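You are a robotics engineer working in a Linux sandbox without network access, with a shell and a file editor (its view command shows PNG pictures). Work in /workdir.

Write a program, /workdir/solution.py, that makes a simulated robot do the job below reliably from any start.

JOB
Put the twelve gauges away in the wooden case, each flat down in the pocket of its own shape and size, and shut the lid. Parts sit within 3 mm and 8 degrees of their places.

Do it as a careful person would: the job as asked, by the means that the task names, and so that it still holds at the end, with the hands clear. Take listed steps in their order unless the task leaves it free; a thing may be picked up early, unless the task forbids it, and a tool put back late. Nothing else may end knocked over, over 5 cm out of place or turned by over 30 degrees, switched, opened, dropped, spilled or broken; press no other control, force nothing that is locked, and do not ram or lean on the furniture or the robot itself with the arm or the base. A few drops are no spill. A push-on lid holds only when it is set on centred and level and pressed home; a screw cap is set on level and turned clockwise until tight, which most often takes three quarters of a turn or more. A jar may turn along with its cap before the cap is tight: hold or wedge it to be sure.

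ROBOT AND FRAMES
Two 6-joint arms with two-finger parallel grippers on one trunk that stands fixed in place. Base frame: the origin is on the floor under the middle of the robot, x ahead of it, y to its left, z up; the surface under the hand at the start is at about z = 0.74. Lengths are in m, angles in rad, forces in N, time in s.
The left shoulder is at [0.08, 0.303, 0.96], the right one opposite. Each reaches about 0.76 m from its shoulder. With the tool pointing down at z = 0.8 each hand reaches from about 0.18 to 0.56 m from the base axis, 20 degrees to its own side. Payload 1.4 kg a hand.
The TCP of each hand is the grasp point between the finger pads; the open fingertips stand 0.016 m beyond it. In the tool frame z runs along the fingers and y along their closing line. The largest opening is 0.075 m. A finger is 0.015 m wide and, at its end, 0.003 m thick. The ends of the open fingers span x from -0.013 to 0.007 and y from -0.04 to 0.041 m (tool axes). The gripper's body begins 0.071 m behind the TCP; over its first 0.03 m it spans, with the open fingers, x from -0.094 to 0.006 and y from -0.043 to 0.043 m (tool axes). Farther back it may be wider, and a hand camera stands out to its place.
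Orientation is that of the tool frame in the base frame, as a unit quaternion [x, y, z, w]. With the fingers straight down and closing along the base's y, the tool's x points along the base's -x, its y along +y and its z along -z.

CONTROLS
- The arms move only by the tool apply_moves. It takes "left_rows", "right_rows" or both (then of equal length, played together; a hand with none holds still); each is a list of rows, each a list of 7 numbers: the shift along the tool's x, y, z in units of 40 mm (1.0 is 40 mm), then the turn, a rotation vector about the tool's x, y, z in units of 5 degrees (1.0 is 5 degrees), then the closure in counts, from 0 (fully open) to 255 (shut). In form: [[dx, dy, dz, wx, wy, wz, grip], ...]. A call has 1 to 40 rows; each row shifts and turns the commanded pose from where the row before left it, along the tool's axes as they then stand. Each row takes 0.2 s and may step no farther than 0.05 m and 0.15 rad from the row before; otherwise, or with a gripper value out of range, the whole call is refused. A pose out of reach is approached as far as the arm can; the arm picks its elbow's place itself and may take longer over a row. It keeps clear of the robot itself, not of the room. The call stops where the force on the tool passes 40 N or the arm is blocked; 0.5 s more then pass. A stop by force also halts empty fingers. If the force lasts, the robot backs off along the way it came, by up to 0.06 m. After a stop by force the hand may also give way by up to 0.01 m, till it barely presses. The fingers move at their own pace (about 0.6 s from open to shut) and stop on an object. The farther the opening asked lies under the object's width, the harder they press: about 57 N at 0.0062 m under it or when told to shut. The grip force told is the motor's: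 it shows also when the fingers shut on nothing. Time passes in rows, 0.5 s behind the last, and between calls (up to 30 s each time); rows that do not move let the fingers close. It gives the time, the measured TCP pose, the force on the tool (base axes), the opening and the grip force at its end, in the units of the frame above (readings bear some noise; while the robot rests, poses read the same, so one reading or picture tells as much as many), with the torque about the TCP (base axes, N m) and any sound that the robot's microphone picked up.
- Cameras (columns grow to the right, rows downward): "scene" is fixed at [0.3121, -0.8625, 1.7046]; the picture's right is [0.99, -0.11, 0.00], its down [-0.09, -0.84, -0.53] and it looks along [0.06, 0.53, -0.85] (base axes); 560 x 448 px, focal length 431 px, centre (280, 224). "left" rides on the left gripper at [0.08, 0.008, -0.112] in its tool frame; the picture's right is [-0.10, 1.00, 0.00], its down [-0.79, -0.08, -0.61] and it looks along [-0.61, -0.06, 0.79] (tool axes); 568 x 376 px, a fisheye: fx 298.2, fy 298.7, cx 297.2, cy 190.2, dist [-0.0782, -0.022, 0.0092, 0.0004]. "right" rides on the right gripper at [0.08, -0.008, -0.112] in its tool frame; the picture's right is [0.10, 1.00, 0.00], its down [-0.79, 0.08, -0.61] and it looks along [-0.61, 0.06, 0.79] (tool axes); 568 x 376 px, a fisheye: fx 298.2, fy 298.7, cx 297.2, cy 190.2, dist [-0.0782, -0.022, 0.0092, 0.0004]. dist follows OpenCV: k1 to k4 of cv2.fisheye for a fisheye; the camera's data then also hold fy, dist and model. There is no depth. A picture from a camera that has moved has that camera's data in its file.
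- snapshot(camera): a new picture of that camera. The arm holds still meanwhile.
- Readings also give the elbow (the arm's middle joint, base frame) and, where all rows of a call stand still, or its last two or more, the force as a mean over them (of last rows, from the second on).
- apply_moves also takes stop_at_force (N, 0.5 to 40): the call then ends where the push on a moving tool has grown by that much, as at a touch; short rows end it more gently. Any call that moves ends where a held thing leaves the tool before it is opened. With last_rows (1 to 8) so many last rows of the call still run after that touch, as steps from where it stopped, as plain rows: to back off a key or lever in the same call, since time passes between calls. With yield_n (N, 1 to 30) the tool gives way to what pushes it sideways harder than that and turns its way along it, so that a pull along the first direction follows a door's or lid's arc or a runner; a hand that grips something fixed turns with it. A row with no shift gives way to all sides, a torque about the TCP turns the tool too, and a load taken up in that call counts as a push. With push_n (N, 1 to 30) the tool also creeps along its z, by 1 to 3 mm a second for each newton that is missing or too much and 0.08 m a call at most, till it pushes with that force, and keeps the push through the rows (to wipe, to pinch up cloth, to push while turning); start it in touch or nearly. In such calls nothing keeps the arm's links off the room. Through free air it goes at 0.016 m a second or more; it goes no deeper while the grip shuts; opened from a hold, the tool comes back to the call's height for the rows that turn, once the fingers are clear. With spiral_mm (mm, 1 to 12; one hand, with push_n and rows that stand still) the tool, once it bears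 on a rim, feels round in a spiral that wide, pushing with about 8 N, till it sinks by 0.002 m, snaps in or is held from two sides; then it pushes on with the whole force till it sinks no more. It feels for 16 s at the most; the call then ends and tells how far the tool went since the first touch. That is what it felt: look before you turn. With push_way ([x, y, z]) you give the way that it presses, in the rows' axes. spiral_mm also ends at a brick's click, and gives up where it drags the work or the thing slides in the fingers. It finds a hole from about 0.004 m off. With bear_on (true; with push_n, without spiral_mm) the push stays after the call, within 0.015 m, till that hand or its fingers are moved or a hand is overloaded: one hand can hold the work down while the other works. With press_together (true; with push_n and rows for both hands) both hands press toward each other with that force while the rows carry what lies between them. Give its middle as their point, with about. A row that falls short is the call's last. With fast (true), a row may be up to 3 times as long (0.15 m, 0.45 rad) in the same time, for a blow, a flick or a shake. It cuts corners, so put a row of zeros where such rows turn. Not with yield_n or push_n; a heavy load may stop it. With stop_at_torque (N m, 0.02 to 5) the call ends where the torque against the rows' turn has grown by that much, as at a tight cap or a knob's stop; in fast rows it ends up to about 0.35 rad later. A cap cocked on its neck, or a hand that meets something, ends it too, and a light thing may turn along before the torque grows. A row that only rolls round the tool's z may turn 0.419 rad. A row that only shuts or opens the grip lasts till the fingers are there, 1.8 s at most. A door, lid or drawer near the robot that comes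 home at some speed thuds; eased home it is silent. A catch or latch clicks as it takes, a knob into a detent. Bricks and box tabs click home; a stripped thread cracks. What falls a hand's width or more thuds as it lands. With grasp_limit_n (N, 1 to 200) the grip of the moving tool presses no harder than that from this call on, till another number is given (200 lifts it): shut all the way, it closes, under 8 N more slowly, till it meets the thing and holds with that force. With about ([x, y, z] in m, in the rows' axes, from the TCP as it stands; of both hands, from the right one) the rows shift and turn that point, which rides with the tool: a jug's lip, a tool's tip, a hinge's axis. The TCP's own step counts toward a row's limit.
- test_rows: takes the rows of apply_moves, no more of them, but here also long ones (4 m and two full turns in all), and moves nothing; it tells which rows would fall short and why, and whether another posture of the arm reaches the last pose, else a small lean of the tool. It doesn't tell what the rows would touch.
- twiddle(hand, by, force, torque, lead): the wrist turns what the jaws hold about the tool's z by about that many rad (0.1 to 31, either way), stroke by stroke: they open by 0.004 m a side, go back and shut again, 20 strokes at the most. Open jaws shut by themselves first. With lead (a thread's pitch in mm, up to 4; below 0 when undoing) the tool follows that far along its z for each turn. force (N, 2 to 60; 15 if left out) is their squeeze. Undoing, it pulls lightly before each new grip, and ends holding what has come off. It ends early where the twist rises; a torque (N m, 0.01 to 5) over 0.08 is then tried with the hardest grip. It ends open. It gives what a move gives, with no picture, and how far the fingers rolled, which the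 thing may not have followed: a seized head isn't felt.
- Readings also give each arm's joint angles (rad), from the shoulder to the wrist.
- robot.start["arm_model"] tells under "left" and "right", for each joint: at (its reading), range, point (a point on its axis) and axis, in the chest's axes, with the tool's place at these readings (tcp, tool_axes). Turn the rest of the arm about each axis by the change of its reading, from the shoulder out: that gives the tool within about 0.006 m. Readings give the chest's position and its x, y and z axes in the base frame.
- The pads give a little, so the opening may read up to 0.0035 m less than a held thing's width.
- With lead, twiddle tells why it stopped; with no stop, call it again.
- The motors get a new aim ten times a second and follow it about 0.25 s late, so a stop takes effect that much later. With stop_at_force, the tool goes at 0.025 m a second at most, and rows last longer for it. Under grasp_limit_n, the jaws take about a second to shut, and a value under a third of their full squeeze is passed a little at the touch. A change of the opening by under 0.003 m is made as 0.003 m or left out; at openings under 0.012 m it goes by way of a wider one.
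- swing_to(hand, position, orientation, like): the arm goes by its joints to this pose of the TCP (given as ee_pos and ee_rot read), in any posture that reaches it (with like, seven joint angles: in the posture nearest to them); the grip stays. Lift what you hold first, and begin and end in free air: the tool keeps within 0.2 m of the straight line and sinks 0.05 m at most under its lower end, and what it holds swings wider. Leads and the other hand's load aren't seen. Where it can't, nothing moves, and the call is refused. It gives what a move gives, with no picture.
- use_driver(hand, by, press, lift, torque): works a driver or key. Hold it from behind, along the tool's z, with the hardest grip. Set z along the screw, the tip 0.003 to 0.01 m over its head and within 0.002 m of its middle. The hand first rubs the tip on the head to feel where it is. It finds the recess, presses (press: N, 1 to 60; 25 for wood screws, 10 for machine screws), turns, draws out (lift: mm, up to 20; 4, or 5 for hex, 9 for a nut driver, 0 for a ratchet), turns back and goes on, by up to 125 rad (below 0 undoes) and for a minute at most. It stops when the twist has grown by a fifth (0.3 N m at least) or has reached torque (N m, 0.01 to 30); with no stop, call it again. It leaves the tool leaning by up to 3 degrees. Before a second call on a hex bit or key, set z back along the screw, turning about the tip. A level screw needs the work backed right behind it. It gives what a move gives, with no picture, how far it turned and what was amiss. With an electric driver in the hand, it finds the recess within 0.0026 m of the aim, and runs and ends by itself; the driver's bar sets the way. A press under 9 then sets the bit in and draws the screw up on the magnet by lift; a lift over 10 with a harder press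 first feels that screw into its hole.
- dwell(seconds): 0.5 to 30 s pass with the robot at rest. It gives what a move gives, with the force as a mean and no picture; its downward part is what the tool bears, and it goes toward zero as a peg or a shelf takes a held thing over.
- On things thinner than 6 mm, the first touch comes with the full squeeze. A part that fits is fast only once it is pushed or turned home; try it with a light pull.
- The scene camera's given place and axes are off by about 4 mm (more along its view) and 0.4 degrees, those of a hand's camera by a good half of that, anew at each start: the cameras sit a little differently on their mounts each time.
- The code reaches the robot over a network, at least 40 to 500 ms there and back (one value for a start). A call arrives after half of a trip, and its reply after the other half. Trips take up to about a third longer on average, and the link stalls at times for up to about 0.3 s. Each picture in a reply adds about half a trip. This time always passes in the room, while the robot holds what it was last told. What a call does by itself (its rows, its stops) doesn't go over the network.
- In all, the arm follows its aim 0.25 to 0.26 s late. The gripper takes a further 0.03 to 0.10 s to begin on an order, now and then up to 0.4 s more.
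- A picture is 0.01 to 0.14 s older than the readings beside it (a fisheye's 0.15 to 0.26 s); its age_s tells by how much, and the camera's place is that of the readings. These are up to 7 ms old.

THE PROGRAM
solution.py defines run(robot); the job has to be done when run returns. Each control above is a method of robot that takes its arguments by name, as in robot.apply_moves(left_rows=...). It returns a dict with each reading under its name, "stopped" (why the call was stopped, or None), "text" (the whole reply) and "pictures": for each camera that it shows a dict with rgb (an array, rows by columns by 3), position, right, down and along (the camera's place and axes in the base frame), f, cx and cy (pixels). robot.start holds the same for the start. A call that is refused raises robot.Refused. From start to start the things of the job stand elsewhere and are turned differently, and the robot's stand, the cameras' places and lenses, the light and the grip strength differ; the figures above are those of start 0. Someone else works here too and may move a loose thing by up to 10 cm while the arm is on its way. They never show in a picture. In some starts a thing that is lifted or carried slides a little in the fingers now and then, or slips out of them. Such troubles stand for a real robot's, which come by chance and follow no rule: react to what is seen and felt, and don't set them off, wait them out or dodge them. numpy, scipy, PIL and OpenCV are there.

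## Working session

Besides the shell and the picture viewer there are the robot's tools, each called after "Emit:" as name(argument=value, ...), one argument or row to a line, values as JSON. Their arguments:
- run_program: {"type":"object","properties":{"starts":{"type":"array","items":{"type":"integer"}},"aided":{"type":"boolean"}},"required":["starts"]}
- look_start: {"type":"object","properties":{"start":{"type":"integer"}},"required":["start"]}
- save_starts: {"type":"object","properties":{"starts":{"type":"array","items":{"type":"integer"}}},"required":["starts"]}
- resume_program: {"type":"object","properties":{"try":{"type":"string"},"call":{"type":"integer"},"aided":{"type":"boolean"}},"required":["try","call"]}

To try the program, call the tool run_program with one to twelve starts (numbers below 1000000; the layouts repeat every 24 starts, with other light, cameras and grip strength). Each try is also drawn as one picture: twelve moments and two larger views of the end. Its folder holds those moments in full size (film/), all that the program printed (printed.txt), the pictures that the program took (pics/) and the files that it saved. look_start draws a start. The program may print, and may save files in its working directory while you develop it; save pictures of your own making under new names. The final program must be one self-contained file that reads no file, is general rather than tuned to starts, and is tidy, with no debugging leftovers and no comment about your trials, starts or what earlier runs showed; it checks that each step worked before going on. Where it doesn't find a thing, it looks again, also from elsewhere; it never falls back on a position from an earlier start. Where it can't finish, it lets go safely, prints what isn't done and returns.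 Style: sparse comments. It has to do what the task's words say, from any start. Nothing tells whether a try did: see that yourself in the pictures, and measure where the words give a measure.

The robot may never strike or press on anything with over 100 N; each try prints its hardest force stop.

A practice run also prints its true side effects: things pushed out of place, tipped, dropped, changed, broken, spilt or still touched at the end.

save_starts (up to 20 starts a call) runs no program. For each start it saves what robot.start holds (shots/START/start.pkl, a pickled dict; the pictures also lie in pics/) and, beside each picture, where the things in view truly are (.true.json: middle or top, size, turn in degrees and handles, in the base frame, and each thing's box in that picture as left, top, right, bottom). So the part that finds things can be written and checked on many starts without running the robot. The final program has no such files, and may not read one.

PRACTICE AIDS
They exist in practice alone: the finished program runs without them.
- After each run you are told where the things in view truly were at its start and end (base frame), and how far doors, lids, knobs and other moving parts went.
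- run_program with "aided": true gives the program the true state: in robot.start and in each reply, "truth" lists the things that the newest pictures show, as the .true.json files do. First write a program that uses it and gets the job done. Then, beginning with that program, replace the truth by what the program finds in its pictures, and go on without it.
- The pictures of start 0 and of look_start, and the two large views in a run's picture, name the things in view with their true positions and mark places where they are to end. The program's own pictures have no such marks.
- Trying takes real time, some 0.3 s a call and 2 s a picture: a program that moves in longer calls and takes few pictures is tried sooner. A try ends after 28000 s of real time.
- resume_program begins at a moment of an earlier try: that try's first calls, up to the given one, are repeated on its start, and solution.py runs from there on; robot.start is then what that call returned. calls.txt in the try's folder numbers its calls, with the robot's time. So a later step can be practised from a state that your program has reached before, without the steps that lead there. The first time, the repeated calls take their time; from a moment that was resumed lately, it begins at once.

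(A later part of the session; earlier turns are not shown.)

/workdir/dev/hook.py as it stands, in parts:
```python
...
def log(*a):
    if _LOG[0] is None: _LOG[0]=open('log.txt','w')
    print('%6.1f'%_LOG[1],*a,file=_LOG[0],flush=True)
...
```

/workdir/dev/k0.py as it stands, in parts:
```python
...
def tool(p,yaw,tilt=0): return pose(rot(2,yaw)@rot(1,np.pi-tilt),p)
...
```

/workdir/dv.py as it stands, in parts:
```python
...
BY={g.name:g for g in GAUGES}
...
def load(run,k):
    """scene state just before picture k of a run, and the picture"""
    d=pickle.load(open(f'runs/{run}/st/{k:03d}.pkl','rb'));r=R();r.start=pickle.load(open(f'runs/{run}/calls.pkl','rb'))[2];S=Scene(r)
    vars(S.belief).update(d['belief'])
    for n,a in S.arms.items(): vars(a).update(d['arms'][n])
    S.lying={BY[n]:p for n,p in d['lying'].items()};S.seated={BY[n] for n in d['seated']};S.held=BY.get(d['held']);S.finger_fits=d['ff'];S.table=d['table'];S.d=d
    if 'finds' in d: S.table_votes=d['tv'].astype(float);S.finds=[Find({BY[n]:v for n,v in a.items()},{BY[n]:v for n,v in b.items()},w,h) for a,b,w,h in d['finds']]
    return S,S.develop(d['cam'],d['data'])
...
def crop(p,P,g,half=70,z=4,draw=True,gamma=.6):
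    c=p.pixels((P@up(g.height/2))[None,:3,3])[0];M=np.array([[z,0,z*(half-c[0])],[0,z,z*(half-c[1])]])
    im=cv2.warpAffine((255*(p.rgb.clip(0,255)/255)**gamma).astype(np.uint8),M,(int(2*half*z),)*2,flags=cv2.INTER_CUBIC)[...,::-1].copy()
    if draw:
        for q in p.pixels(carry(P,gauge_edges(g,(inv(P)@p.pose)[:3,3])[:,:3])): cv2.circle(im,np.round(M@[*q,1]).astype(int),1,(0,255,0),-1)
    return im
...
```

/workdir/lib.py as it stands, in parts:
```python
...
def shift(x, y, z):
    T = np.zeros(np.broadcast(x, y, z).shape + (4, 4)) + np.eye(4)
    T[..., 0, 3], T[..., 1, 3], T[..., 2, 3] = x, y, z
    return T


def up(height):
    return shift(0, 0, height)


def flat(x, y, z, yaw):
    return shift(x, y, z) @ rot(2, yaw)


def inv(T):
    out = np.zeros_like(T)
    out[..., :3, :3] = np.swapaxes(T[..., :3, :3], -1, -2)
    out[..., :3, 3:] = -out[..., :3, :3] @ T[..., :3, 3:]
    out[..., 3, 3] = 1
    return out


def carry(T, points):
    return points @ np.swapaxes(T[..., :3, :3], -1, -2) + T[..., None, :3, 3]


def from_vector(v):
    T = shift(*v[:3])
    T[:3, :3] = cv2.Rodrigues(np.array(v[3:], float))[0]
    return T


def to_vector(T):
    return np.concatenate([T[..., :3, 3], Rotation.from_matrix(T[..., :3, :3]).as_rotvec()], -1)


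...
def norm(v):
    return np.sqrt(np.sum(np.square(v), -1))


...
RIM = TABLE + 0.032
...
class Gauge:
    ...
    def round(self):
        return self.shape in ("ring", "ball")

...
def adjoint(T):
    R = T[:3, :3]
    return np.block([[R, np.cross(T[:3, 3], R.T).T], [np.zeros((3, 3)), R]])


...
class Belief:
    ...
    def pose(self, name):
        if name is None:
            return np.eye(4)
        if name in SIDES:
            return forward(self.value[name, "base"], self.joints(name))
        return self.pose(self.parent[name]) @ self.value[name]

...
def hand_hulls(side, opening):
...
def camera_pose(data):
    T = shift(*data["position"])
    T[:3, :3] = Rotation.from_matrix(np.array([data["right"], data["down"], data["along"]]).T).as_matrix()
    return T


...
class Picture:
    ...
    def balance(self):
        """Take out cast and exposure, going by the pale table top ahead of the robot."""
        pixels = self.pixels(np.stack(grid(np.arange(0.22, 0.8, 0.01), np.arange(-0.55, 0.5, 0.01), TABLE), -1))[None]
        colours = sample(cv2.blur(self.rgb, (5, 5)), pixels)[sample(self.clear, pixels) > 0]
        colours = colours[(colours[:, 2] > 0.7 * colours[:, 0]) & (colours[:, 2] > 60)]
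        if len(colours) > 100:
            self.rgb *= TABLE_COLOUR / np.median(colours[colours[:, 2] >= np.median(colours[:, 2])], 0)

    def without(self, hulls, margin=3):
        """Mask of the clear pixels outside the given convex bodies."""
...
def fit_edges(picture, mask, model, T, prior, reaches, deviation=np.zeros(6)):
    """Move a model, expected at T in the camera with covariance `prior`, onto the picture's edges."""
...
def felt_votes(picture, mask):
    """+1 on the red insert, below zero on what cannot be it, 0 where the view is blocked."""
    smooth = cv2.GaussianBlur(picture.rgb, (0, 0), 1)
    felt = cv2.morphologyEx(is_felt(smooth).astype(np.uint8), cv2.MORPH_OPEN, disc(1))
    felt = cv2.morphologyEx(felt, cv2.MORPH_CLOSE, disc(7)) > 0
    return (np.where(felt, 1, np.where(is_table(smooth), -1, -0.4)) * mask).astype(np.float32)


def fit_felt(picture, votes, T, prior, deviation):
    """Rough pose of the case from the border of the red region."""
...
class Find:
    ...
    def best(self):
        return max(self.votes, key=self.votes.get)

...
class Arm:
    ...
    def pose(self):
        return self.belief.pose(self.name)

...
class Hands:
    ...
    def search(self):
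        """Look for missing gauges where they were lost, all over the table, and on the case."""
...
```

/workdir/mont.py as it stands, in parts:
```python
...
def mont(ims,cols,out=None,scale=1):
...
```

```bash
cd /workdir && cat mont.py; python3 - <<'E'
import glob,json,numpy as np
for f in sorted(glob.glob('runs/030_start312/pics/*_right.json')):
    d=json.load(open(f));R=np.c_[d['right'],d['down'],d['along']]
    M=np.array([[0.10,1,0],[-0.79,0.08,-0.61],[-0.61,0.06,0.79]]).T
    T=R@M.T;tcp=np.array(d['position'])-T@[0.08,-0.008,-0.112]
    if np.linalg.norm(tcp[:2]-[0.284,-0.347])<0.035 or np.linalg.norm(tcp[:2]-[0.48,-0.003])<0.035: print(f[-14:],tcp.round(3),T[:,2].round(2))
E
```

```text
import cv2,numpy as np,sys
def mont(ims,cols,out=None,scale=1):
    ims=[cv2.imread(i) if isinstance(i,str) else i for i in ims]
    ims=[cv2.cvtColor(i,cv2.COLOR_GRAY2BGR) if i.ndim==2 else i for i in ims]
    if scale!=1: ims=[cv2.resize(i,None,fx=scale,fy=scale,interpolation=cv2.INTER_CUBIC if scale>1 else cv2.INTER_AREA) for i in ims]
    h=max(i.shape[0] for i in ims);w=max(i.shape[1] for i in ims)
    rows=-(-len(ims)//cols)
    M=np.zeros((rows*h,cols*w,3),np.uint8)
    for k,i in enumerate(ims): M[k//cols*h:k//cols*h+i.shape[0],k%cols*w:k%cols*w+i.shape[1]]=i
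    if out: cv2.imwrite(out,M)
    return M
if __name__=='__main__':
    mont(sys.argv[3:],int(sys.argv[1]),'v/m.png',float(sys.argv[2]))
041_right.json [0.489 0.005 0.914] [ 0.17  0.12 -0.98]
325_right.json [0.485 0.004 0.813] [-0.1   0.25 -0.96]
328_right.json [0.479 0.005 0.768] [-0.11  0.26 -0.96]
332_right.json [0.481 0.005 0.772] [-0.1   0.25 -0.96]
338_right.json [ 0.284 -0.347  0.818] [-0.23 -0.07 -0.97]
341_right.json [ 0.283 -0.347  0.804] [-0.24 -0.07 -0.97]
345_right.json [ 0.283 -0.348  0.794] [-0.23 -0.07 -0.97]
351_right.json [ 0.281 -0.35   0.798] [-0.25 -0.09 -0.96]
358_right.json [ 0.275 -0.351  0.798] [-0.26 -0.09 -0.96]
364_right.json [ 0.274 -0.351  0.798] [-0.25 -0.08 -0.96]
373_right.json [ 0.28  -0.35   0.792] [-0.23 -0.08 -0.97]
378_right.json [ 0.281 -0.346  0.834] [-0.24 -0.08 -0.97]
```

```bash
cd /workdir && sed -n 518,880p solution.py
```

```text
# ---------------------------------------------------------------- pictures

TABLE_COLOUR = np.array([160, 172, 180], np.float32)
# z, back edge and thickness of a finger at its sections
FINGER = ((0.015, -0.004, 0.003), (-0.011, -0.023, 0.0075), (-0.048, -0.049, 0.023), (-0.064, -0.058, 0.0255))


def hand_hulls(side, opening):
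    half = opening / 2
    sections = [corners((back, half, z), (0.006, half + thick, z)) for z, back, thick in FINGER]
    finger = [np.vstack(pair) for pair in zip(sections, sections[1:])]
    rack = corners((-0.03, half - 0.033, -0.074), (0.006, half + 0.025, -0.064)) * [1, side, 1]
    body = corners((-0.04, -0.043, -0.11), (-0.001, 0.043, -0.07))
    return finger + [part * [1, -1, 1] for part in finger] + [rack, body]


def camera_pose(data):
    T = shift(*data["position"])
    T[:3, :3] = Rotation.from_matrix(np.array([data["right"], data["down"], data["along"]]).T).as_matrix()
    return T


def sample(image, pixels):
    table = pixels.reshape(len(pixels), -1, 2).astype(np.float32)
    return cv2.remap(image, table, None, cv2.INTER_LINEAR).reshape(pixels.shape[:-1] + image.shape[2:])


def disc(radius):
    return cv2.getStructuringElement(cv2.MORPH_ELLIPSE, (2 * radius + 1, 2 * radius + 1))


def is_felt(c):
    return (c[..., 0] > 2.1 * c[..., 1] + 3) & (c[..., 1] - c[..., 2] < 0.1 * c[..., 0] + 2)


def is_table(c):
    r, g, b = np.moveaxis(c / TABLE_COLOUR, -1, 0)
    return (b > 0.87 * r) & (b > 0.92 * g) & (r + b > 1.83 * g) & (g > 0.4)


class Picture:
    def __init__(self, camera, data):
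        self.camera = camera
        self.rgb = data["rgb"].astype(np.float32)
        self.focal = np.array([data["f"], data.get("fy", data["f"])])
        self.centre = np.array([data["cx"], data["cy"]]) - 0.5
        self.dist = data.get("dist")
        self.pose = camera_pose(data)
        rows, columns = np.indices(self.rgb.shape[:2])
        self.clear = np.zeros(rows.shape, np.uint8)
        self.clear[2:-2, 2:-2] = 1
        if self.dist is not None:
            self.clear[np.hypot(columns - self.centre[0], rows - self.centre[1]) > 0.955 * data["f"]] = 0

    def edges(self):
        return edge_maps(self)

    def bend(self, angle):
        if self.dist is None:
            return np.tan(np.minimum(angle, 1.3))
        return angle * np.polyval([*self.dist[::-1], 1], np.minimum(angle, 1.4) ** 2)

    def project(self, points):
        across = norm(points[..., :2]) + 1e-12
        scale = self.bend(np.arctan2(across, points[..., 2])) / across
        return points[..., :2] * scale[..., None] * self.focal + self.centre

    def pixels(self, points):
        return self.project(carry(inv(self.pose), points))

    def ground(self, pixels, height):
        """Where the rays through pixels meet a level plane."""
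        across = (pixels - self.centre) / self.focal
        angles = np.linspace(0, 1.3, 400)
        angle = np.interp(norm(across), self.bend(angles), angles)[..., None]
        rays = np.concatenate([unit(across) * np.sin(angle), np.cos(angle)], -1) @ self.pose[:3, :3].T
        return self.pose[:3, 3] + rays * (height - self.pose[2, 3]) / np.minimum(rays[..., 2:], -1e-3)

    def balance(self):
        """Take out cast and exposure, going by the pale table top ahead of the robot."""
        pixels = self.pixels(np.stack(grid(np.arange(0.22, 0.8, 0.01), np.arange(-0.55, 0.5, 0.01), TABLE), -1))[None]
        colours = sample(cv2.blur(self.rgb, (5, 5)), pixels)[sample(self.clear, pixels) > 0]
        colours = colours[(colours[:, 2] > 0.7 * colours[:, 0]) & (colours[:, 2] > 60)]
        if len(colours) > 100:
            self.rgb *= TABLE_COLOUR / np.median(colours[colours[:, 2] >= np.median(colours[:, 2])], 0)

    def without(self, hulls, margin=3):
        """Mask of the clear pixels outside the given convex bodies."""
        hidden = np.zeros_like(self.clear)
        for hull in hulls:
            local = carry(inv(self.pose), hull)
            local = local[local[:, 2] > -0.3 * norm(local)]
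            if len(local) > 2:
                cv2.fillConvexPoly(hidden, cv2.convexHull(self.project(local).round().astype(np.int32)), 1)
        return self.clear & (1 - cv2.dilate(hidden, disc(margin)))


# ---------------------------------------------------------------- edge models
# A row holds a piece's middle, half its span, the colour step from its left to its right (zero: any) and a weight.

ANY, TO_LIGHT, TO_FELT = np.array([[0, 0, 0], [0.4, 0.4, 0.4], [1, -0.7, 0]])
TO_WOOD, TO_TABLE, TO_FRAME = np.array([[-0.3, 1, 0], [-0.3, 0, 1], [0.6, -0.4, -0.8]])


def pieces(starts, ends, length, step=ANY, weights=1.0):
    counts = np.maximum(np.round(norm(ends - starts) / length), 1).astype(int) * (np.asarray(weights) > 0)
    which = np.repeat(np.arange(len(starts)), counts)
    span = (ends - starts)[which] / counts[which, None]
    place = np.arange(len(which)) - (np.cumsum(counts) - counts)[which] + 0.5
    return np.c_[starts[which] + place[:, None] * span, 0.42 * span, np.tile(step, (len(which), 1)),
                 np.broadcast_to(weights, len(starts))[which]]


def raised(outline, z):
    return np.c_[outline, np.full(len(outline), z)]


def loop(outline, z, length, step=ANY, weights=1.0):
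    return pieces(raised(outline, z), raised(np.roll(outline, -1, 0), z), length, step, weights)


def widened(outline, by):
    after = normals_of(outline)
    before = np.roll(after, 1, 0)
    return outline + by * (before + after) / (1 + np.sum(before * after, 1))[:, None]


def open_hand_edges(side):
    inner = [[-36.8, 38.6, -24], [-28.6, 38.6, -10], [-11.3, 38.6, 14]]
    outer = [[6, 41.1, 12], [6, 45.15, -11], [6, 52.15, -28], [6, 58.9, -44]]
    rack, heel = [[6, 11.5, -63.8], [6, 25.5, -63.8]], [[0, 66, -60], [-20, 66, -60]]
    body = [[-1, 1, -70.7], [-1, 21, -70.7]]
    lines = [(np.array(line) * [1, s, 1])[::s] / 1000
             for s, more in ((side, [rack]), (-side, [heel, body])) for line in [inner, outer] + more]
    return np.vstack([pieces(line[1:], line[:-1], 0.003, TO_LIGHT, 0.3) for line in lines])


LABELS = np.array([
    [-116.38, -85.03, 7.29, 5.66], [-103.31, -85.53, 13.65, 4.45], [-30.65, -85.06, 16.32, 5.61],
    [-12.42, -85.52, 14.29, 4.47], [36.53, -85.08, 6.24, 5.78], [49.42, -85.52, 14.31, 4.5],
    [115.86, -84.92, 14.73, 6.13], [-112.46, -39.03, 37.9, 5.57], [-26.15, -33.63, 28.93, 5.55],
    [45.83, -28.05, 29.04, 5.6], [115.95, -26.24, 36.82, 5.58], [-112.39, 43.79, 38.67, 4.84],
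    [-36.2, 47.28, 38.73, 5.74], [36.02, 50.46, 38.9, 5.73], [114.02, 48.94, 36.14, 5.95]]) / 1000
FELT = rectangle(0.31284, 0.19234)


def pocket_outline(gauge):
    outline = gauge.outline * (0.89 if gauge.shape == "ball" else 1.0)
    return widened(outline, PLAY - 0.00005) * (1.006 if gauge.round else 1.0) + gauge.pocket


FELT_EDGES = loop(FELT, -0.0001, 0.012, TO_WOOD)
INSERT_EDGES = np.vstack(
    [loop(pocket_outline(gauge), INSERT, 0.008, TO_FELT) for gauge in GAUGES]
    + [loop(polygon(gauge.bore - 0.0027, 14)[::-1] + gauge.pocket, INSERT, 0.008, TO_FELT)
       for gauge in GAUGES if gauge.bore]
    + [loop(rectangle(*box[2:])[::-1] + box[:2], -0.0013, 0.01, TO_WOOD, 0.5) for box in LABELS])


def case_edges(eye):
    outline = rectangle(0.3298, 0.2098)
    facing = np.sum(normals_of(outline) * (eye[:2] - outline), 1) > 0
    return np.vstack([FELT_EDGES, INSERT_EDGES, loop(outline, -0.0005, 0.012, TO_TABLE, ~facing * [1, 1, 0, 1]),
                      loop(rectangle(0.329, 0.209), -0.0293, 0.012, TO_TABLE, 0.3 * facing)])


def prism_edges(outline, low, high, eye, length, smooth=False):
    """Outline pieces count in full, those between two visible faces by half."""
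    squareness = np.sum(normals_of(outline) * (eye[:2] - outline), 1) / norm(eye)
    facing, plain = squareness > 0, squareness > 0.12
    parts = [loop(outline, z, length, ANY, np.where(facing, 0.5 * plain, 1) if seen else 1.0 * facing)
             for z, seen in ((high, eye[2] > high), (low, eye[2] < low))]
    upright = (facing != np.roll(facing, 1)) + (0 if smooth else 0.5) * (plain & np.roll(plain, 1))
    return np.vstack(parts + [pieces(raised(outline, low), raised(outline, high), length, ANY, upright)])


def gauge_edges(gauge, eye):
    if gauge.shape == "ball":
        sight = eye - [0, 0, gauge.radius]
        near = gauge.radius / norm(sight)
        across = unit(np.cross(sight, [0.01, 0.02, 1]))
        axes = np.array([across, np.cross(unit(sight), across), unit(sight)])
        rim = gauge.radius * (raised(polygon(1.003 * np.sqrt(1 - near ** 2), 32), near) @ axes + [0, 0, 1])
        return pieces(rim, np.roll(rim, -1, 0), 1.0)
    outline = widened(gauge.outline, -BEVEL) * (1.006 if gauge.round else 1)
    edges = prism_edges(outline, BEVEL, gauge.height - BEVEL, eye, 0.006, gauge.round)
    if gauge.shape == "vee":
        groove = np.array([[[x, y, 0.028], [x, 0, 0.0172]] for x in (-0.022, 0.022) for y in (-0.011, 0.011)])
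        open_to_eye = eye[2] - 0.0172 > np.sign(groove[:, 0, 1]) * eye[1]
        edges = np.vstack([edges[(edges[:, 2] < 0.027) | (np.abs(edges[:, 1]) > 0.011)],
                           pieces(groove[:, 0], groove[:, 1], 0.006, ANY, 0.7 * open_to_eye)])
    if gauge.bore:
        bore = polygon(1.006 * gauge.bore, 24)
        through = norm(bore + (eye[:2] - bore) * gauge.height / eye[2]) < gauge.bore - 0.002
        edges = np.vstack([edges, loop(bore, gauge.height, 1.0, ANY, 0.5), loop(bore, 0, 1.0, ANY, 0.7 * through)])
    return edges


def edges_above(gauge, pose, height, eye):
    edges = gauge_edges(gauge, eye)
    return edges[carry(pose, edges[:, :3])[:, 2] > height]


BALL = np.vstack([raised(polygon(np.cos(angle), 12), np.sin(angle)) for angle in np.arange(-3, 4) / 2])


def gauge_hull(gauge):
    if gauge.shape == "ball":
        return gauge.radius * (BALL + [0, 0, 1])
    return np.vstack([raised(gauge.outline, 0), raised(gauge.outline, gauge.height)])


def lid_edges(eye_if_shut, eye):
    """The outline of the frame, of its window and of its tab; of a shut lid only the top stands out."""
    shut = norm(unit(eye) - unit(eye_if_shut)) < 0.05
    parts = [] if shut else [prism_edges(rectangle(0.05, 0.017) - [0, 0.2205], 0.011, 0.017, eye, 0.01)]
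    for size, sense in (((0.33, 0.21), -1), ((0.313, 0.193), 1)):
        outline = rectangle(*size) - [0, 0.107]
        wall_seen = sense * np.sum(normals_of(outline) * (eye[:2] - outline), 1) < 0
        for z, face_seen in [(0.04, eye[2] > 0.04)] + ([] if shut else [(0.0, eye[2] < 0)]):
            parts.append(loop(outline, z, 0.012, ANY, 0.7 * (wall_seen & face_seen)))
            edges = loop(outline, z, 0.012, sense * np.sign(eye[2] - z) * TO_FRAME, 1.0 * (wall_seen != face_seen))
            other_face = edges[:, :3] + (eye - edges[:, :3]) * (0.04 - 2 * z) / (eye[2] - z)
            parts.append(edges[(sense < 0) | (inset(outline, other_face) > 0)])
    return np.vstack(parts)


def lid_hulls():
    outline = raised(rectangle(0.321, 0.201) - [0, 0.107], 0.02)
    rails = pieces(outline, np.roll(outline, -1, 0), 0.055)
    halves = np.abs(rails[:, 3:6]) * 1.2 + [0.0045, 0.0045, 0.02]
    return [corners(at - half, at + half) for at, half in zip(rails[:, :3], halves)] + [corners(*TAB_BOX)]


# ---------------------------------------------------------------- fitting

def edge_frames(picture, T, edges):
    """Pixels, normals and half spans of pieces, and how each moves along its normal with the pose."""
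    points = edges[:, :3]
    pixels = picture.project(carry(T, points + 1e-5 * np.eye(4, 3)[:, None]))
    slopes = (pixels[:3] - pixels[3]) / 1e-5
    spans = np.einsum("kni,nk->ni", slopes, edges[:, 3:6])
    normals = unit(spans)[:, ::-1] * [-1, 1]
    pull = np.einsum("kni,ni->nk", slopes, normals)
    return pixels[3], normals, spans, np.c_[pull, np.cross(points, pull)]


def find_steps(picture, mask, edges, pixels, normals, spans, reach):
    """For each piece: how far off the best colour step lies, how clear it is, and whether it could be seen."""
    offsets = np.arange(-reach - 2, reach + 2.01, 0.5)
    across = pixels[:, None] + offsets[:, None] * normals[:, None]
    spots = across[:, :, None] + np.linspace(-1, 1, 7)[:, None] * spans[:, None, None]
    colour = sample(picture.rgb, spots).mean(2)
    free = sample(mask, spots[:, 4:-4, ::3]).min(2) > 0
    change = colour[:, 4:] - colour[:, :-4]
    rise = np.where(edges[:, 6:9].any(1)[:, None], np.einsum("nkc,nc->nk", change, edges[:, 6:9]),
                    0.6 * norm(2 * change - change.mean(2, keepdims=True)))
    peak = rise[:, 2:-2]
    strength = peak / (3 + 0.05 * colour[:, 4:-4].max(2)) * ((peak >= rise[:, 1:-3]) & (peak > rise[:, 3:-1]) & free)
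    best = np.argmax(np.minimum(strength, 3 + 0.1 * strength) * (strength > 0.8)
                     * np.exp(-(offsets[4:-4] / reach) ** 2), 1)
    rows = np.arange(len(edges))
    before, at, after = (rise[rows, best + k] for k in (1, 2, 3))
    clarity = np.clip((strength[rows, best] - 0.8) / 1.5, 0, 1)
    found = offsets[best + 4] + 0.25 * (before - after) / np.minimum(before - 2 * at + after, -1e-6)
    visible = free[:, free.shape[1] // 2]
    return found * (clarity > 0), clarity * visible, visible


@dataclass
class Fit:
    deviation: np.ndarray
    root: np.ndarray
    evidence: np.ndarray
    matched: float
    visible: float

    @property
    def share(self):
        return self.matched / max(self.visible, 1e-9)

    @property
    def score(self):
        return self.matched - 0.35 * self.visible


def by_score(candidate):
    return candidate.score


def fit_edges(picture, mask, model, T, prior, reaches, deviation=np.zeros(6)):
    """Move a model, expected at T in the camera with covariance `prior`, onto the picture's edges."""
    stiffness = np.linalg.inv(prior + 1e-12 * np.eye(6))
    for reach in reaches:
        now = T @ from_vector(deviation)
        edges = model(inv(now)[:3, 3])
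        if not len(edges):
            return Fit(deviation, np.zeros((6, 6)), np.zeros(6), 0.0, 0.0)
        pixels, normals, spans, J = edge_frames(picture, now, edges)
        found, clarity, visible = find_steps(picture, mask, edges, pixels, normals, spans, reach)
        step = np.zeros(6)
        for tolerance in reach * np.array([0.8, 0.5, 0.35, 0.3, 0.3]):
            weights = 2 * clarity * edges[:, 9] / (1 + ((found - J @ step) / tolerance) ** 2) ** 2
            information = J.T @ (J * weights[:, None])
            step = np.linalg.solve(information + stiffness, J.T @ (weights * found) - stiffness @ deviation)
        deviation = to_vector(from_vector(deviation) @ from_vector(step))
    misses = found - J @ step
    root = np.linalg.cholesky(information + 1e-3 * np.eye(6)).T
    evidence = root @ deviation + np.linalg.solve(root.T, J.T @ (weights * misses))
    return Fit(deviation, root, evidence, np.sum(edges[:, 9] * (clarity > 0.1) * (np.abs(misses) < 1.0)),
               np.sum(edges[:, 9] * visible))


def felt_votes(picture, mask):
    """+1 on the red insert, below zero on what cannot be it, 0 where the view is blocked."""
    smooth = cv2.GaussianBlur(picture.rgb, (0, 0), 1)
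    felt = cv2.morphologyEx(is_felt(smooth).astype(np.uint8), cv2.MORPH_OPEN, disc(1))
    felt = cv2.morphologyEx(felt, cv2.MORPH_CLOSE, disc(7)) > 0
    return (np.where(felt, 1, np.where(is_table(smooth), -1, -0.4)) * mask).astype(np.float32)


def fit_felt(picture, votes, T, prior, deviation):
    """Rough pose of the case from the border of the red region."""
    stiffness = np.linalg.inv(prior + 1e-12 * np.eye(6))
    for reach in (60, 40, 25, 14):
        pixels, normals, _, J = edge_frames(picture, T @ from_vector(deviation), FELT_EDGES)
        offsets = np.arange(-reach, reach + 1)
        profile = sample(votes, pixels[:, None] + offsets[:, None] * normals[:, None])
        best, rows = np.clip(np.argmax(np.cumsum(profile, 1), 1), 4, 2 * reach - 4), np.arange(len(J))
        sure = (profile[rows, best - 2] > 0.5) & (profile[rows, best + 2] < -0.2) & (profile[rows, best + 4] < -0.2)
        step = np.zeros(6)
        for tolerance in reach * np.array([1, 0.5, 0.25, 0.15]):
            weights = 0.1 * sure / (1 + ((offsets[best] - J @ step) / tolerance) ** 2) ** 2
            step = np.linalg.solve(J.T @ (J * weights[:, None]) + stiffness,
                                   J.T @ (weights * offsets[best]) - stiffness @ deviation)
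        deviation = to_vector(from_vector(deviation) @ from_vector(step))
    return deviation


CELL = 0.005
FLOOR = np.stack(np.meshgrid(np.arange(0.0, 1.1, CELL), np.arange(-1.0, 1.0, CELL), indexing="ij"), -1)


def seen_from_above(picture, image, height):
    return sample(image, picture.pixels(np.dstack([FLOOR, np.full(FLOOR.shape[:2], height)])))


def guess_case(votes):
    """Pose of the case, but for a half turn, from votes on the plane of its rim."""
    best = -np.inf, None
    cells = np.stack(np.meshgrid(*[np.arange(-40, 41) * CELL] * 2, indexing="ij"), -1)
    for yaw in np.radians(np.arange(0, 180, 4)):
        inside = np.all(np.abs(cells @ rot(2, yaw)[:2, :2]) < FELT[2], -1).astype(np.float32)
        score = cv2.filter2D(votes, -1, inside, borderType=cv2.BORDER_CONSTANT)
        if score.max() > best[0]:
            best = score.max(), flat(*FLOOR.reshape(-1, 2)[score.argmax()], RIM, yaw)
    return best[1]


# ---------------------------------------------------------------- recognising gauges

BEARINGS, BORDER = 8, 200
```

```bash
cd /workdir && P=runs/030_start312/pics; python3 mont.py 3 1 $(for k in 325 328 332 338 341 345 351 358 364 373 378 382; do echo $P/${k}_right.png; done)
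```

```text
(no output)
```

View /workdir/v/m.png

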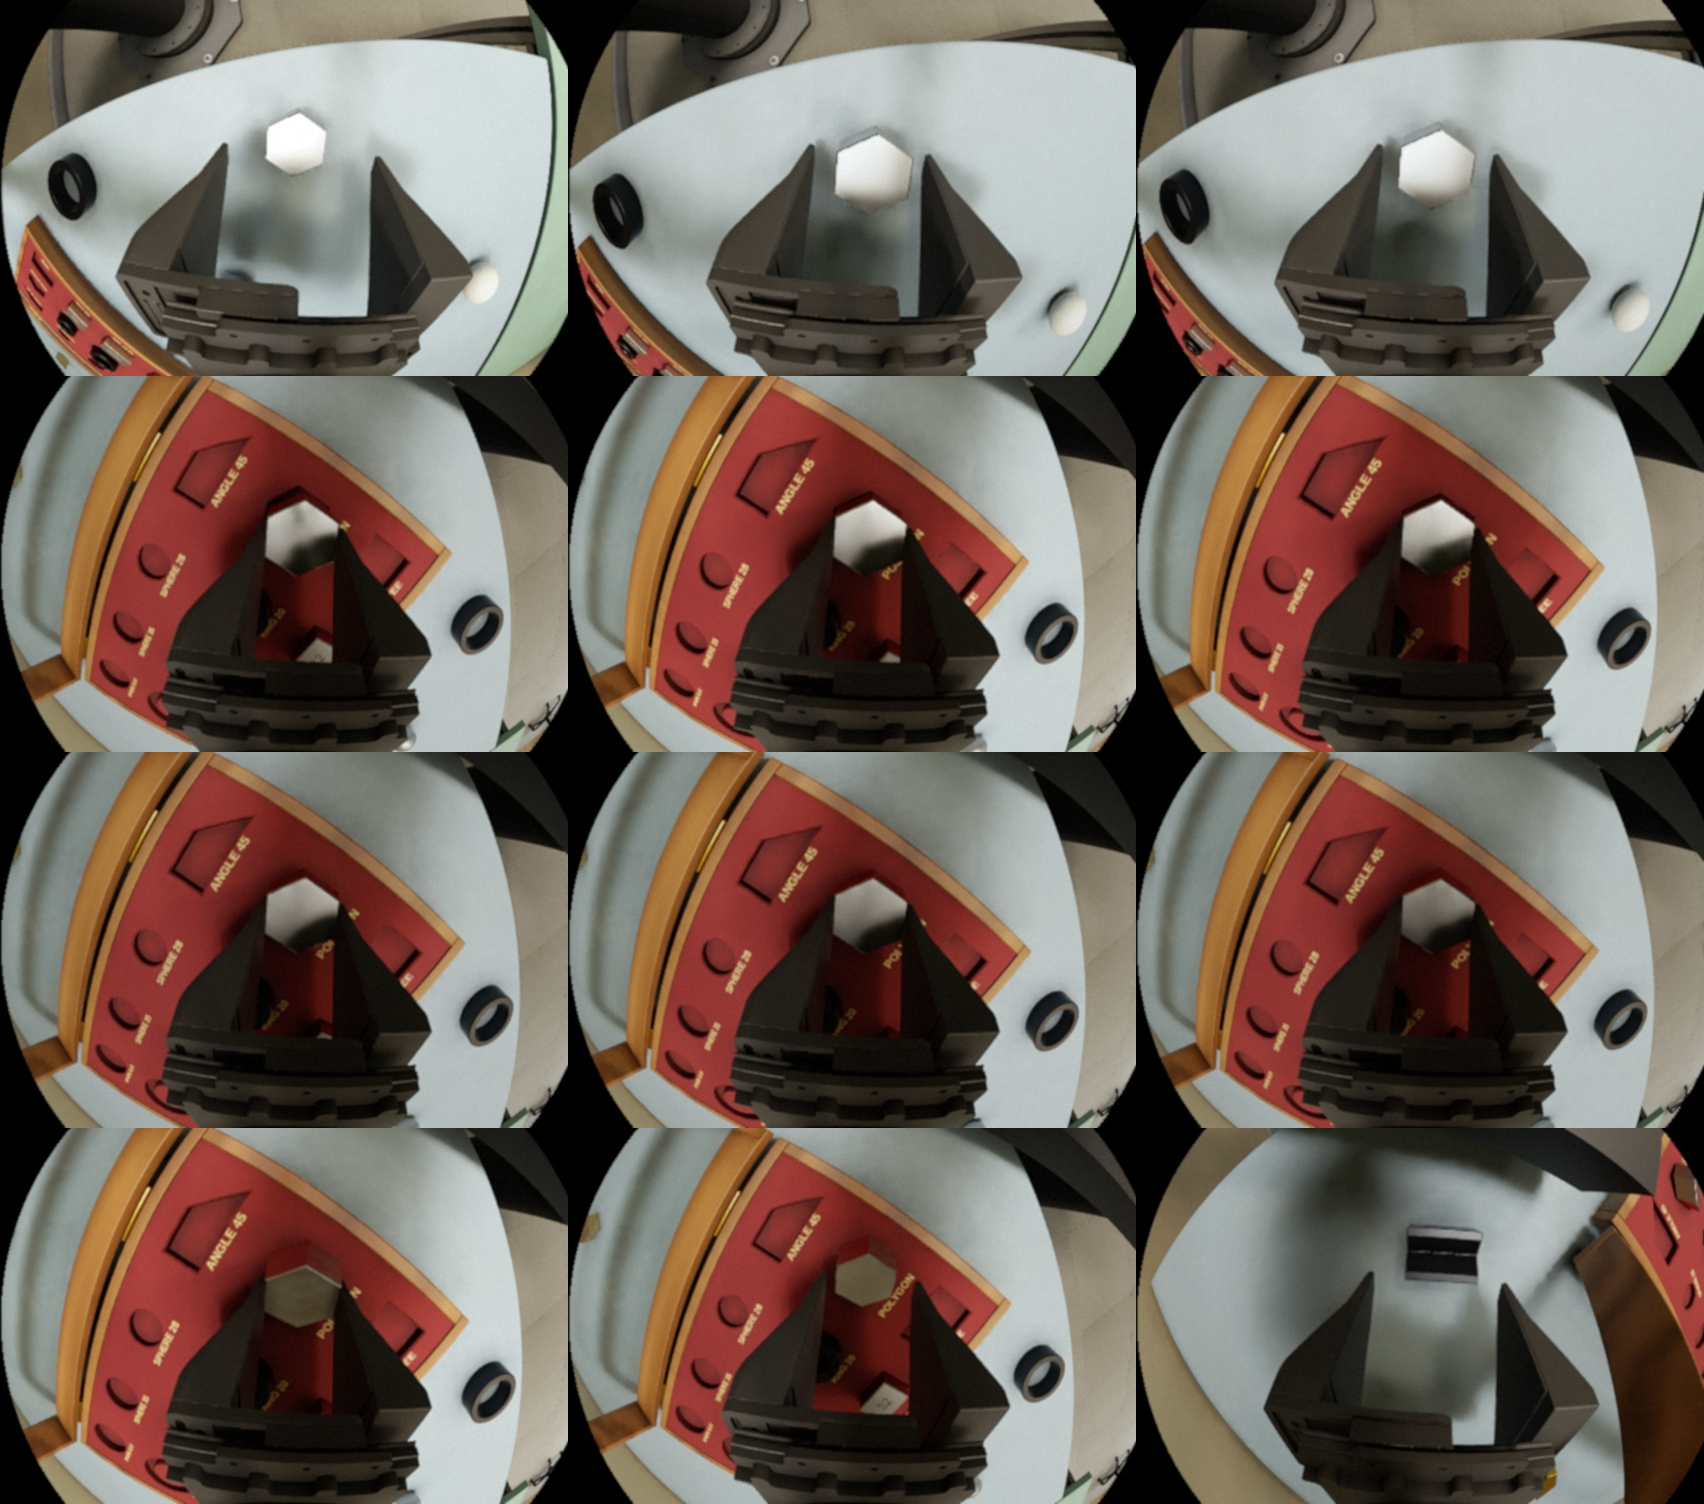

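```bash
cd /workdir && ls runs | sed 's/_.*//' | uniq -c | tr '\n' ' '; echo; ls -d runs/*/st | sed 's/runs.//; s/_.*//' | uniq -c | tr '\n' ' '; echo; grep -a SITS runs/029_start267/log.txt | head -3; cat dev/hook.py; python3 - <<'E'
import glob,re,collections,numpy as np
D=collections.defaultdict(list)
for f in sorted(glob.glob('runs/0[12][0-9]_*/log.txt')):
    if int(f[5:8])<17: continue
    for l in open(f,errors='ignore'):
        m=re.search(r'SITS ([a-z ]+?) (\d\.\d\d) (\d+)',l)
        if m: D[m[1]].append(float(m[2]))
for k,v in D.items(): print(k,len(v),np.percentile(v,[0,2,5,10,25,50]).round(2))
E
```

```text
      1 003       1 004       6 005       2 006       2 007       3 008       1 009       1 010       4 011       2 012       1 013       6 014       8 015      10 016      12 017      12 018      12 019      12 020      12 022      12 023      12 024      12 025      12 026      12 027      11 028      12 029      12 030      28 mock 
     10 016      12 017      12 019      12 022      12 023      12 024      12 025      11 028      12 029 
 334.4   SITS angle gauge 0.92 25 [-0.5  0.6  0.   0.  -0.1 -6.3] [-0.8  0.   0. ]
 507.8   SITS medium ring gauge 0.67 32 [-0.6  0.6 -0.  -0.1 -0.   0. ] [-1.1  0.5  0. ]
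 682.5   SITS large ring gauge 0.64 33 [-0.1  0.2  0.  -0.   0.  -0. ] [-0.1 -0.   0. ]
import pickle as _pk, copy as _copy, time as _time, traceback as _tb, os as _os
cv2.setNumThreads(1)
np.set_printoptions(linewidth=220,suppress=True,precision=1)
_LOG=[None,0.0,0,None]
def log(*a):
    if _LOG[0] is None: _LOG[0]=open('log.txt','w')
    print('%6.1f'%_LOG[1],*a,file=_LOG[0],flush=True)
class Spy:
    def __init__(s,robot):
        s.r=robot;s.start=robot.start;s.Refused=robot.Refused;s.truth={};s.n=0;s.f=open('calls.pkl','wb');s.see(robot.start);_LOG[3]=s;_pk.dump(('start',{},robot.start),s.f)
    def see(s,r):
        for t in r.get('truth') or []: s.truth[t['name']]=t
        if 't' in r: _LOG[1]=r['t']
    def __getattr__(s,k):
        def f(**kw):
            s.n+=1
            if _LOG[1]>LIMIT[0] or len(_TR)>LIMIT[1]: raise SystemError('cut off')
            try: r=getattr(s.r,k)(**kw)
            except s.Refused as e: log('REFUSED',k,str(e)[:200]);raise
            s.see(r);s.last=r;_pk.dump((k,kw,{a:b for a,b in r.items() if a!='pictures'}),s.f);s.f.flush()
            if r.get('stopped'): log('STOPPED call',s.n,r['stopped'])
            for l in r['text'].split('\n'):
                if k!='snapshot' and l and not l.startswith(('t:','left_','right_','chest','left joints','right joints','stops so','hardest press','stopped in')): log('TEXT',l[:200])
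            return r
        return f
_snap=Scene.develop
def _spysnap(self,camera,data=None):
    data=data or self.robot.snapshot(camera=camera)['pictures'][camera]
    _LOG[2]+=1;_os.makedirs('st',exist_ok=True)
    r=self.robot;self.robot=None
    for a in self.arms.values(): a.robot=None
    _pk.dump(dict(cam=camera,data=data,truth=dict(r.truth),call=r.n,belief=vars(self.belief),arms={n:{k:v for k,v in vars(a).items() if k not in ('belief','other')} for n,a in self.arms.items()},
        lying={g.name:p for g,p in self.lying.items()},seated=[g.name for g in self.seated],held=self.held and self.held.name,table=self.table,finds=[({g.name:v for g,v in f.votes.items()},{g.name:v for g,v in f.poses.items()},f.weight,f.sharpest) for f in self.finds],tv=self.table_votes.astype(np.float16),ff=dict(self.finger_fits)),open('st/%03d.pkl'%_LOG[2],'wb'))
    self.robot=r
    for a in self.arms.values(): a.robot=r
    log('   pic',_LOG[2],camera,'call',r.n)
    return _snap(self,camera,data)
Scene.develop=_spysnap
_acc=Scene.accept
def _spyacc(self,picture,name,fit,*a):
    log('     fit',name,'%d/%d'%(fit.matched,fit.visible),fit.deviation*1e3);return _acc(self,picture,name,fit,*a)
Scene.accept=_spyacc
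def true_pose(g):
    t=_LOG[3].truth.get(g.name)
    return t and flat(*t['centre'][:2],t['centre'][2]-g.height/2,np.radians(t['yaw'])*(not g.round))
def true_case():
    c=_LOG[3].truth['gauge case'];return flat(*c['centre'][:2],RIM,np.radians(c['yaw']))
LIMIT=[2600,20];_TR=[]
def where(t):
    _TR.append(t);return str(t)[:70]+' @'+'>'.join(f.name for f in _tb.extract_tb(t.__traceback__)[1:])
angle gauge 94 [0.63 0.77 0.79 0.8  0.83 0.88]
medium ring gauge 94 [0.54 0.58 0.59 0.62 0.66 0.7 ]
large ring gauge 94 [0.59 0.61 0.64 0.67 0.71 0.75]
medium gauge block 89 [0.64 0.7  0.75 0.79 0.83 0.89]
long gauge block 93 [0.65 0.73 0.77 0.8  0.83 0.87]
short gauge block 94 [0.62 0.68 0.77 0.79 0.85 0.9 ]
small ring gauge 93 [0.58 0.6  0.61 0.61 0.65 0.72]
hexagon gauge 94 [0.72 0.72 0.72 0.75 0.78 0.82]
vee block 94 [0.66 0.71 0.74 0.76 0.79 0.84]
small master sphere 94 [0.56 0.59 0.59 0.66 0.75 0.84]
medium master sphere 93 [0.56 0.65 0.69 0.85 0.91 0.94]
large master sphere 94 [0.86 0.9  0.94 0.95 0.97 1.  ]
```

```bash
cd /workdir && cat lib.py | head -20; cat > off.py <<'E'
from dv import *;import json
from PIL import Image
def pic(run,k,case,cam='right',opening=0.05):
    d=json.load(open(f'runs/{run}/pics/{k:03d}_{cam}.json'));d['rgb']=np.array(Image.open(f'runs/{run}/pics/{k:03d}_{cam}.png').convert('RGB'))
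    p=Picture(cam+' camera',d);side=1 if cam=='left' else -1
    M=camera_pose(dict(position=[0.08,0.008*side,-0.112],right=[-0.1*side,1,0],down=[-0.79,-0.08*side,-0.61],along=[-0.61,-0.06*side,0.79]))
    p.clear=p.without([carry(p.pose@inv(M),h) for h in hand_hulls(side,opening)]);p.balance()
    T=inv(p.pose)@case;A=adjoint(inv(T));prior=A@np.diag(np.square([.012]*3+[.05]*3))@A.T;votes=felt_votes(p,p.clear);best=None
    for first in np.random.default_rng(0).multivariate_normal(np.zeros(6),prior,12)*np.minimum(np.c_[:12]/2,1):
        f=fit_edges(p,p.clear,case_edges,T,prior,(8,6,4,2.5,2),fit_felt(p,votes,T,prior,first))
        if best is None or f.matched*f.share>best.matched*best.share: best=f
        if best.share>.75: break
    p.pose=case@inv(T@from_vector(best.deviation));p.fit=best;p.tool=p.pose@inv(M)
    return p
if __name__=='__main__':
    case=flat(.394,-.385,RIM,np.radians(161));g=BY['hexagon gauge'];ims=[]
    for k in (338,341,345,351,358,364,373,378):
        p=pic('030_start312',k,case,opening=.034 if k<378 else .044);best=None;rng=np.random.default_rng(0)
        P=case@g.seat;P=shift(*(p.tool[:3,3]-[0,0,.0215]-P[:3,3])*(k<378))@P
        A=adjoint(up(.018));pr=A@np.diag(np.square([.003,.003,.005,.15,.15,.05]))@A.T
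        fs=[fit_edges(p,p.clear,functools.partial(edges_above,g,P,0),inv(p.pose)@P,pr,(7,5,3,2,1.5),f) for f in rng.multivariate_normal(np.zeros(6),pr,80)]
        f=max(fs,key=by_score);Q=P@from_vector(f.deviation)
        print(k,'%.2f'%p.fit.share,'tool',(inv(case@g.seat)@p.tool)[:3,3]*1e3,'%.2f %d'%(f.share,f.visible),to_vector(inv(case@g.seat)@Q)*1e3);ims.append(crop(p,Q,g,60,3))
    mont(ims,4,'v/m.png')
E
python3 off.py; awk '$4=="snapshot"{n++} n>=68 && n<=79{printf "%s:%s:%s ", $1,$2,substr($4,1,4)}' runs/030_start312/calls.txt
```

```text
"""Put twelve gauges into their pockets in the wooden case and shut the lid."""

import contextlib
import copy
import functools
import itertools
from dataclasses import dataclass

import cv2
import numpy as np
from scipy.optimize import least_squares, linear_sum_assignment
from scipy.sparse.csgraph import dijkstra
from scipy.spatial.transform import Rotation

RANDOM = np.random.default_rng(0)


class Trouble(Exception):
    """A step did not work out; the caller may look again and retry."""

338 0.84 tool [-4.2 -1.9 60. ] 0.88 16 [   2.8   -2.3   28.1 -155.4  -86.4   -0.4]
341 0.82 tool [-3.6 -0.2 46.9] 0.83 18 [ -0.8  -1.5  23.8 -66.5 105.   -9. ]
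345 0.84 tool [-4.   0.4 37.6] 1.00 18 [   1.5    0.8    7.7 -121.5   53.9   -2. ]
351 0.81 tool [-3.5  0.9 45.2] 0.83 18 [ -2.    0.1  21.7 -30.4 142.1   1.7]
358 0.80 tool [ 1.3  4.3 45.1] 0.82 17 [  3.6   3.6  24.6 -35.  107.2  -2.8]
364 0.81 tool [ 2.   4.2 44.6] 0.82 17 [  3.5   3.3  23.6 -21.2 127.1  -7.7]
373 0.81 tool [-3.   1.  38.6] 0.69 21 [   7.3    5.4    8.8  216.5 -334.     2.2]
378 0.79 tool [-1.4  0.5 76.3] 0.65 26 [  -5.5   -7.2    4.8 -246.    64.9   13.9]
284:595.8:snap 285:601.0:appl 286:602.1:dwel 287:602.3:snap 288:606.4:appl 289:607.5:dwel 290:608.6:dwel 291:608.7:snap 292:610.1:appl 293:612.3:appl 294:618.9:appl 295:620.0:dwel 296:620.1:snap 297:624.3:appl 298:625.4:dwel 299:625.5:snap 300:630.5:appl 301:632.5:appl 302:633.6:dwel 303:633.6:snap 304:639.0:appl 305:641.0:appl 306:643.0:appl 307:645.0:appl 308:646.1:dwel 309:646.2:snap 310:652.1:appl 311:654.1:appl 312:656.1:appl 313:658.1:appl 314:659.2:dwel 315:659.4:snap 316:665.1:appl 317:667.1:appl 318:669.1:appl 319:671.2:appl 320:672.2:dwel 321:672.4:snap 322:678.1:appl 323:680.1:appl 324:682.1:appl 325:684.2:appl 326:685.3:dwel 327:686.4:dwel 328:687.5:dwel 329:687.5:snap 330:688.7:appl 331:689.7:appl 332:691.9:appl 333:693.0:dwel 334:693.1:snap 335:702.8:appl 336:706.2:appl 337:707.3:dwel 338:707.5:snap 339:712.7:appl 340:713.8:dwel 
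```

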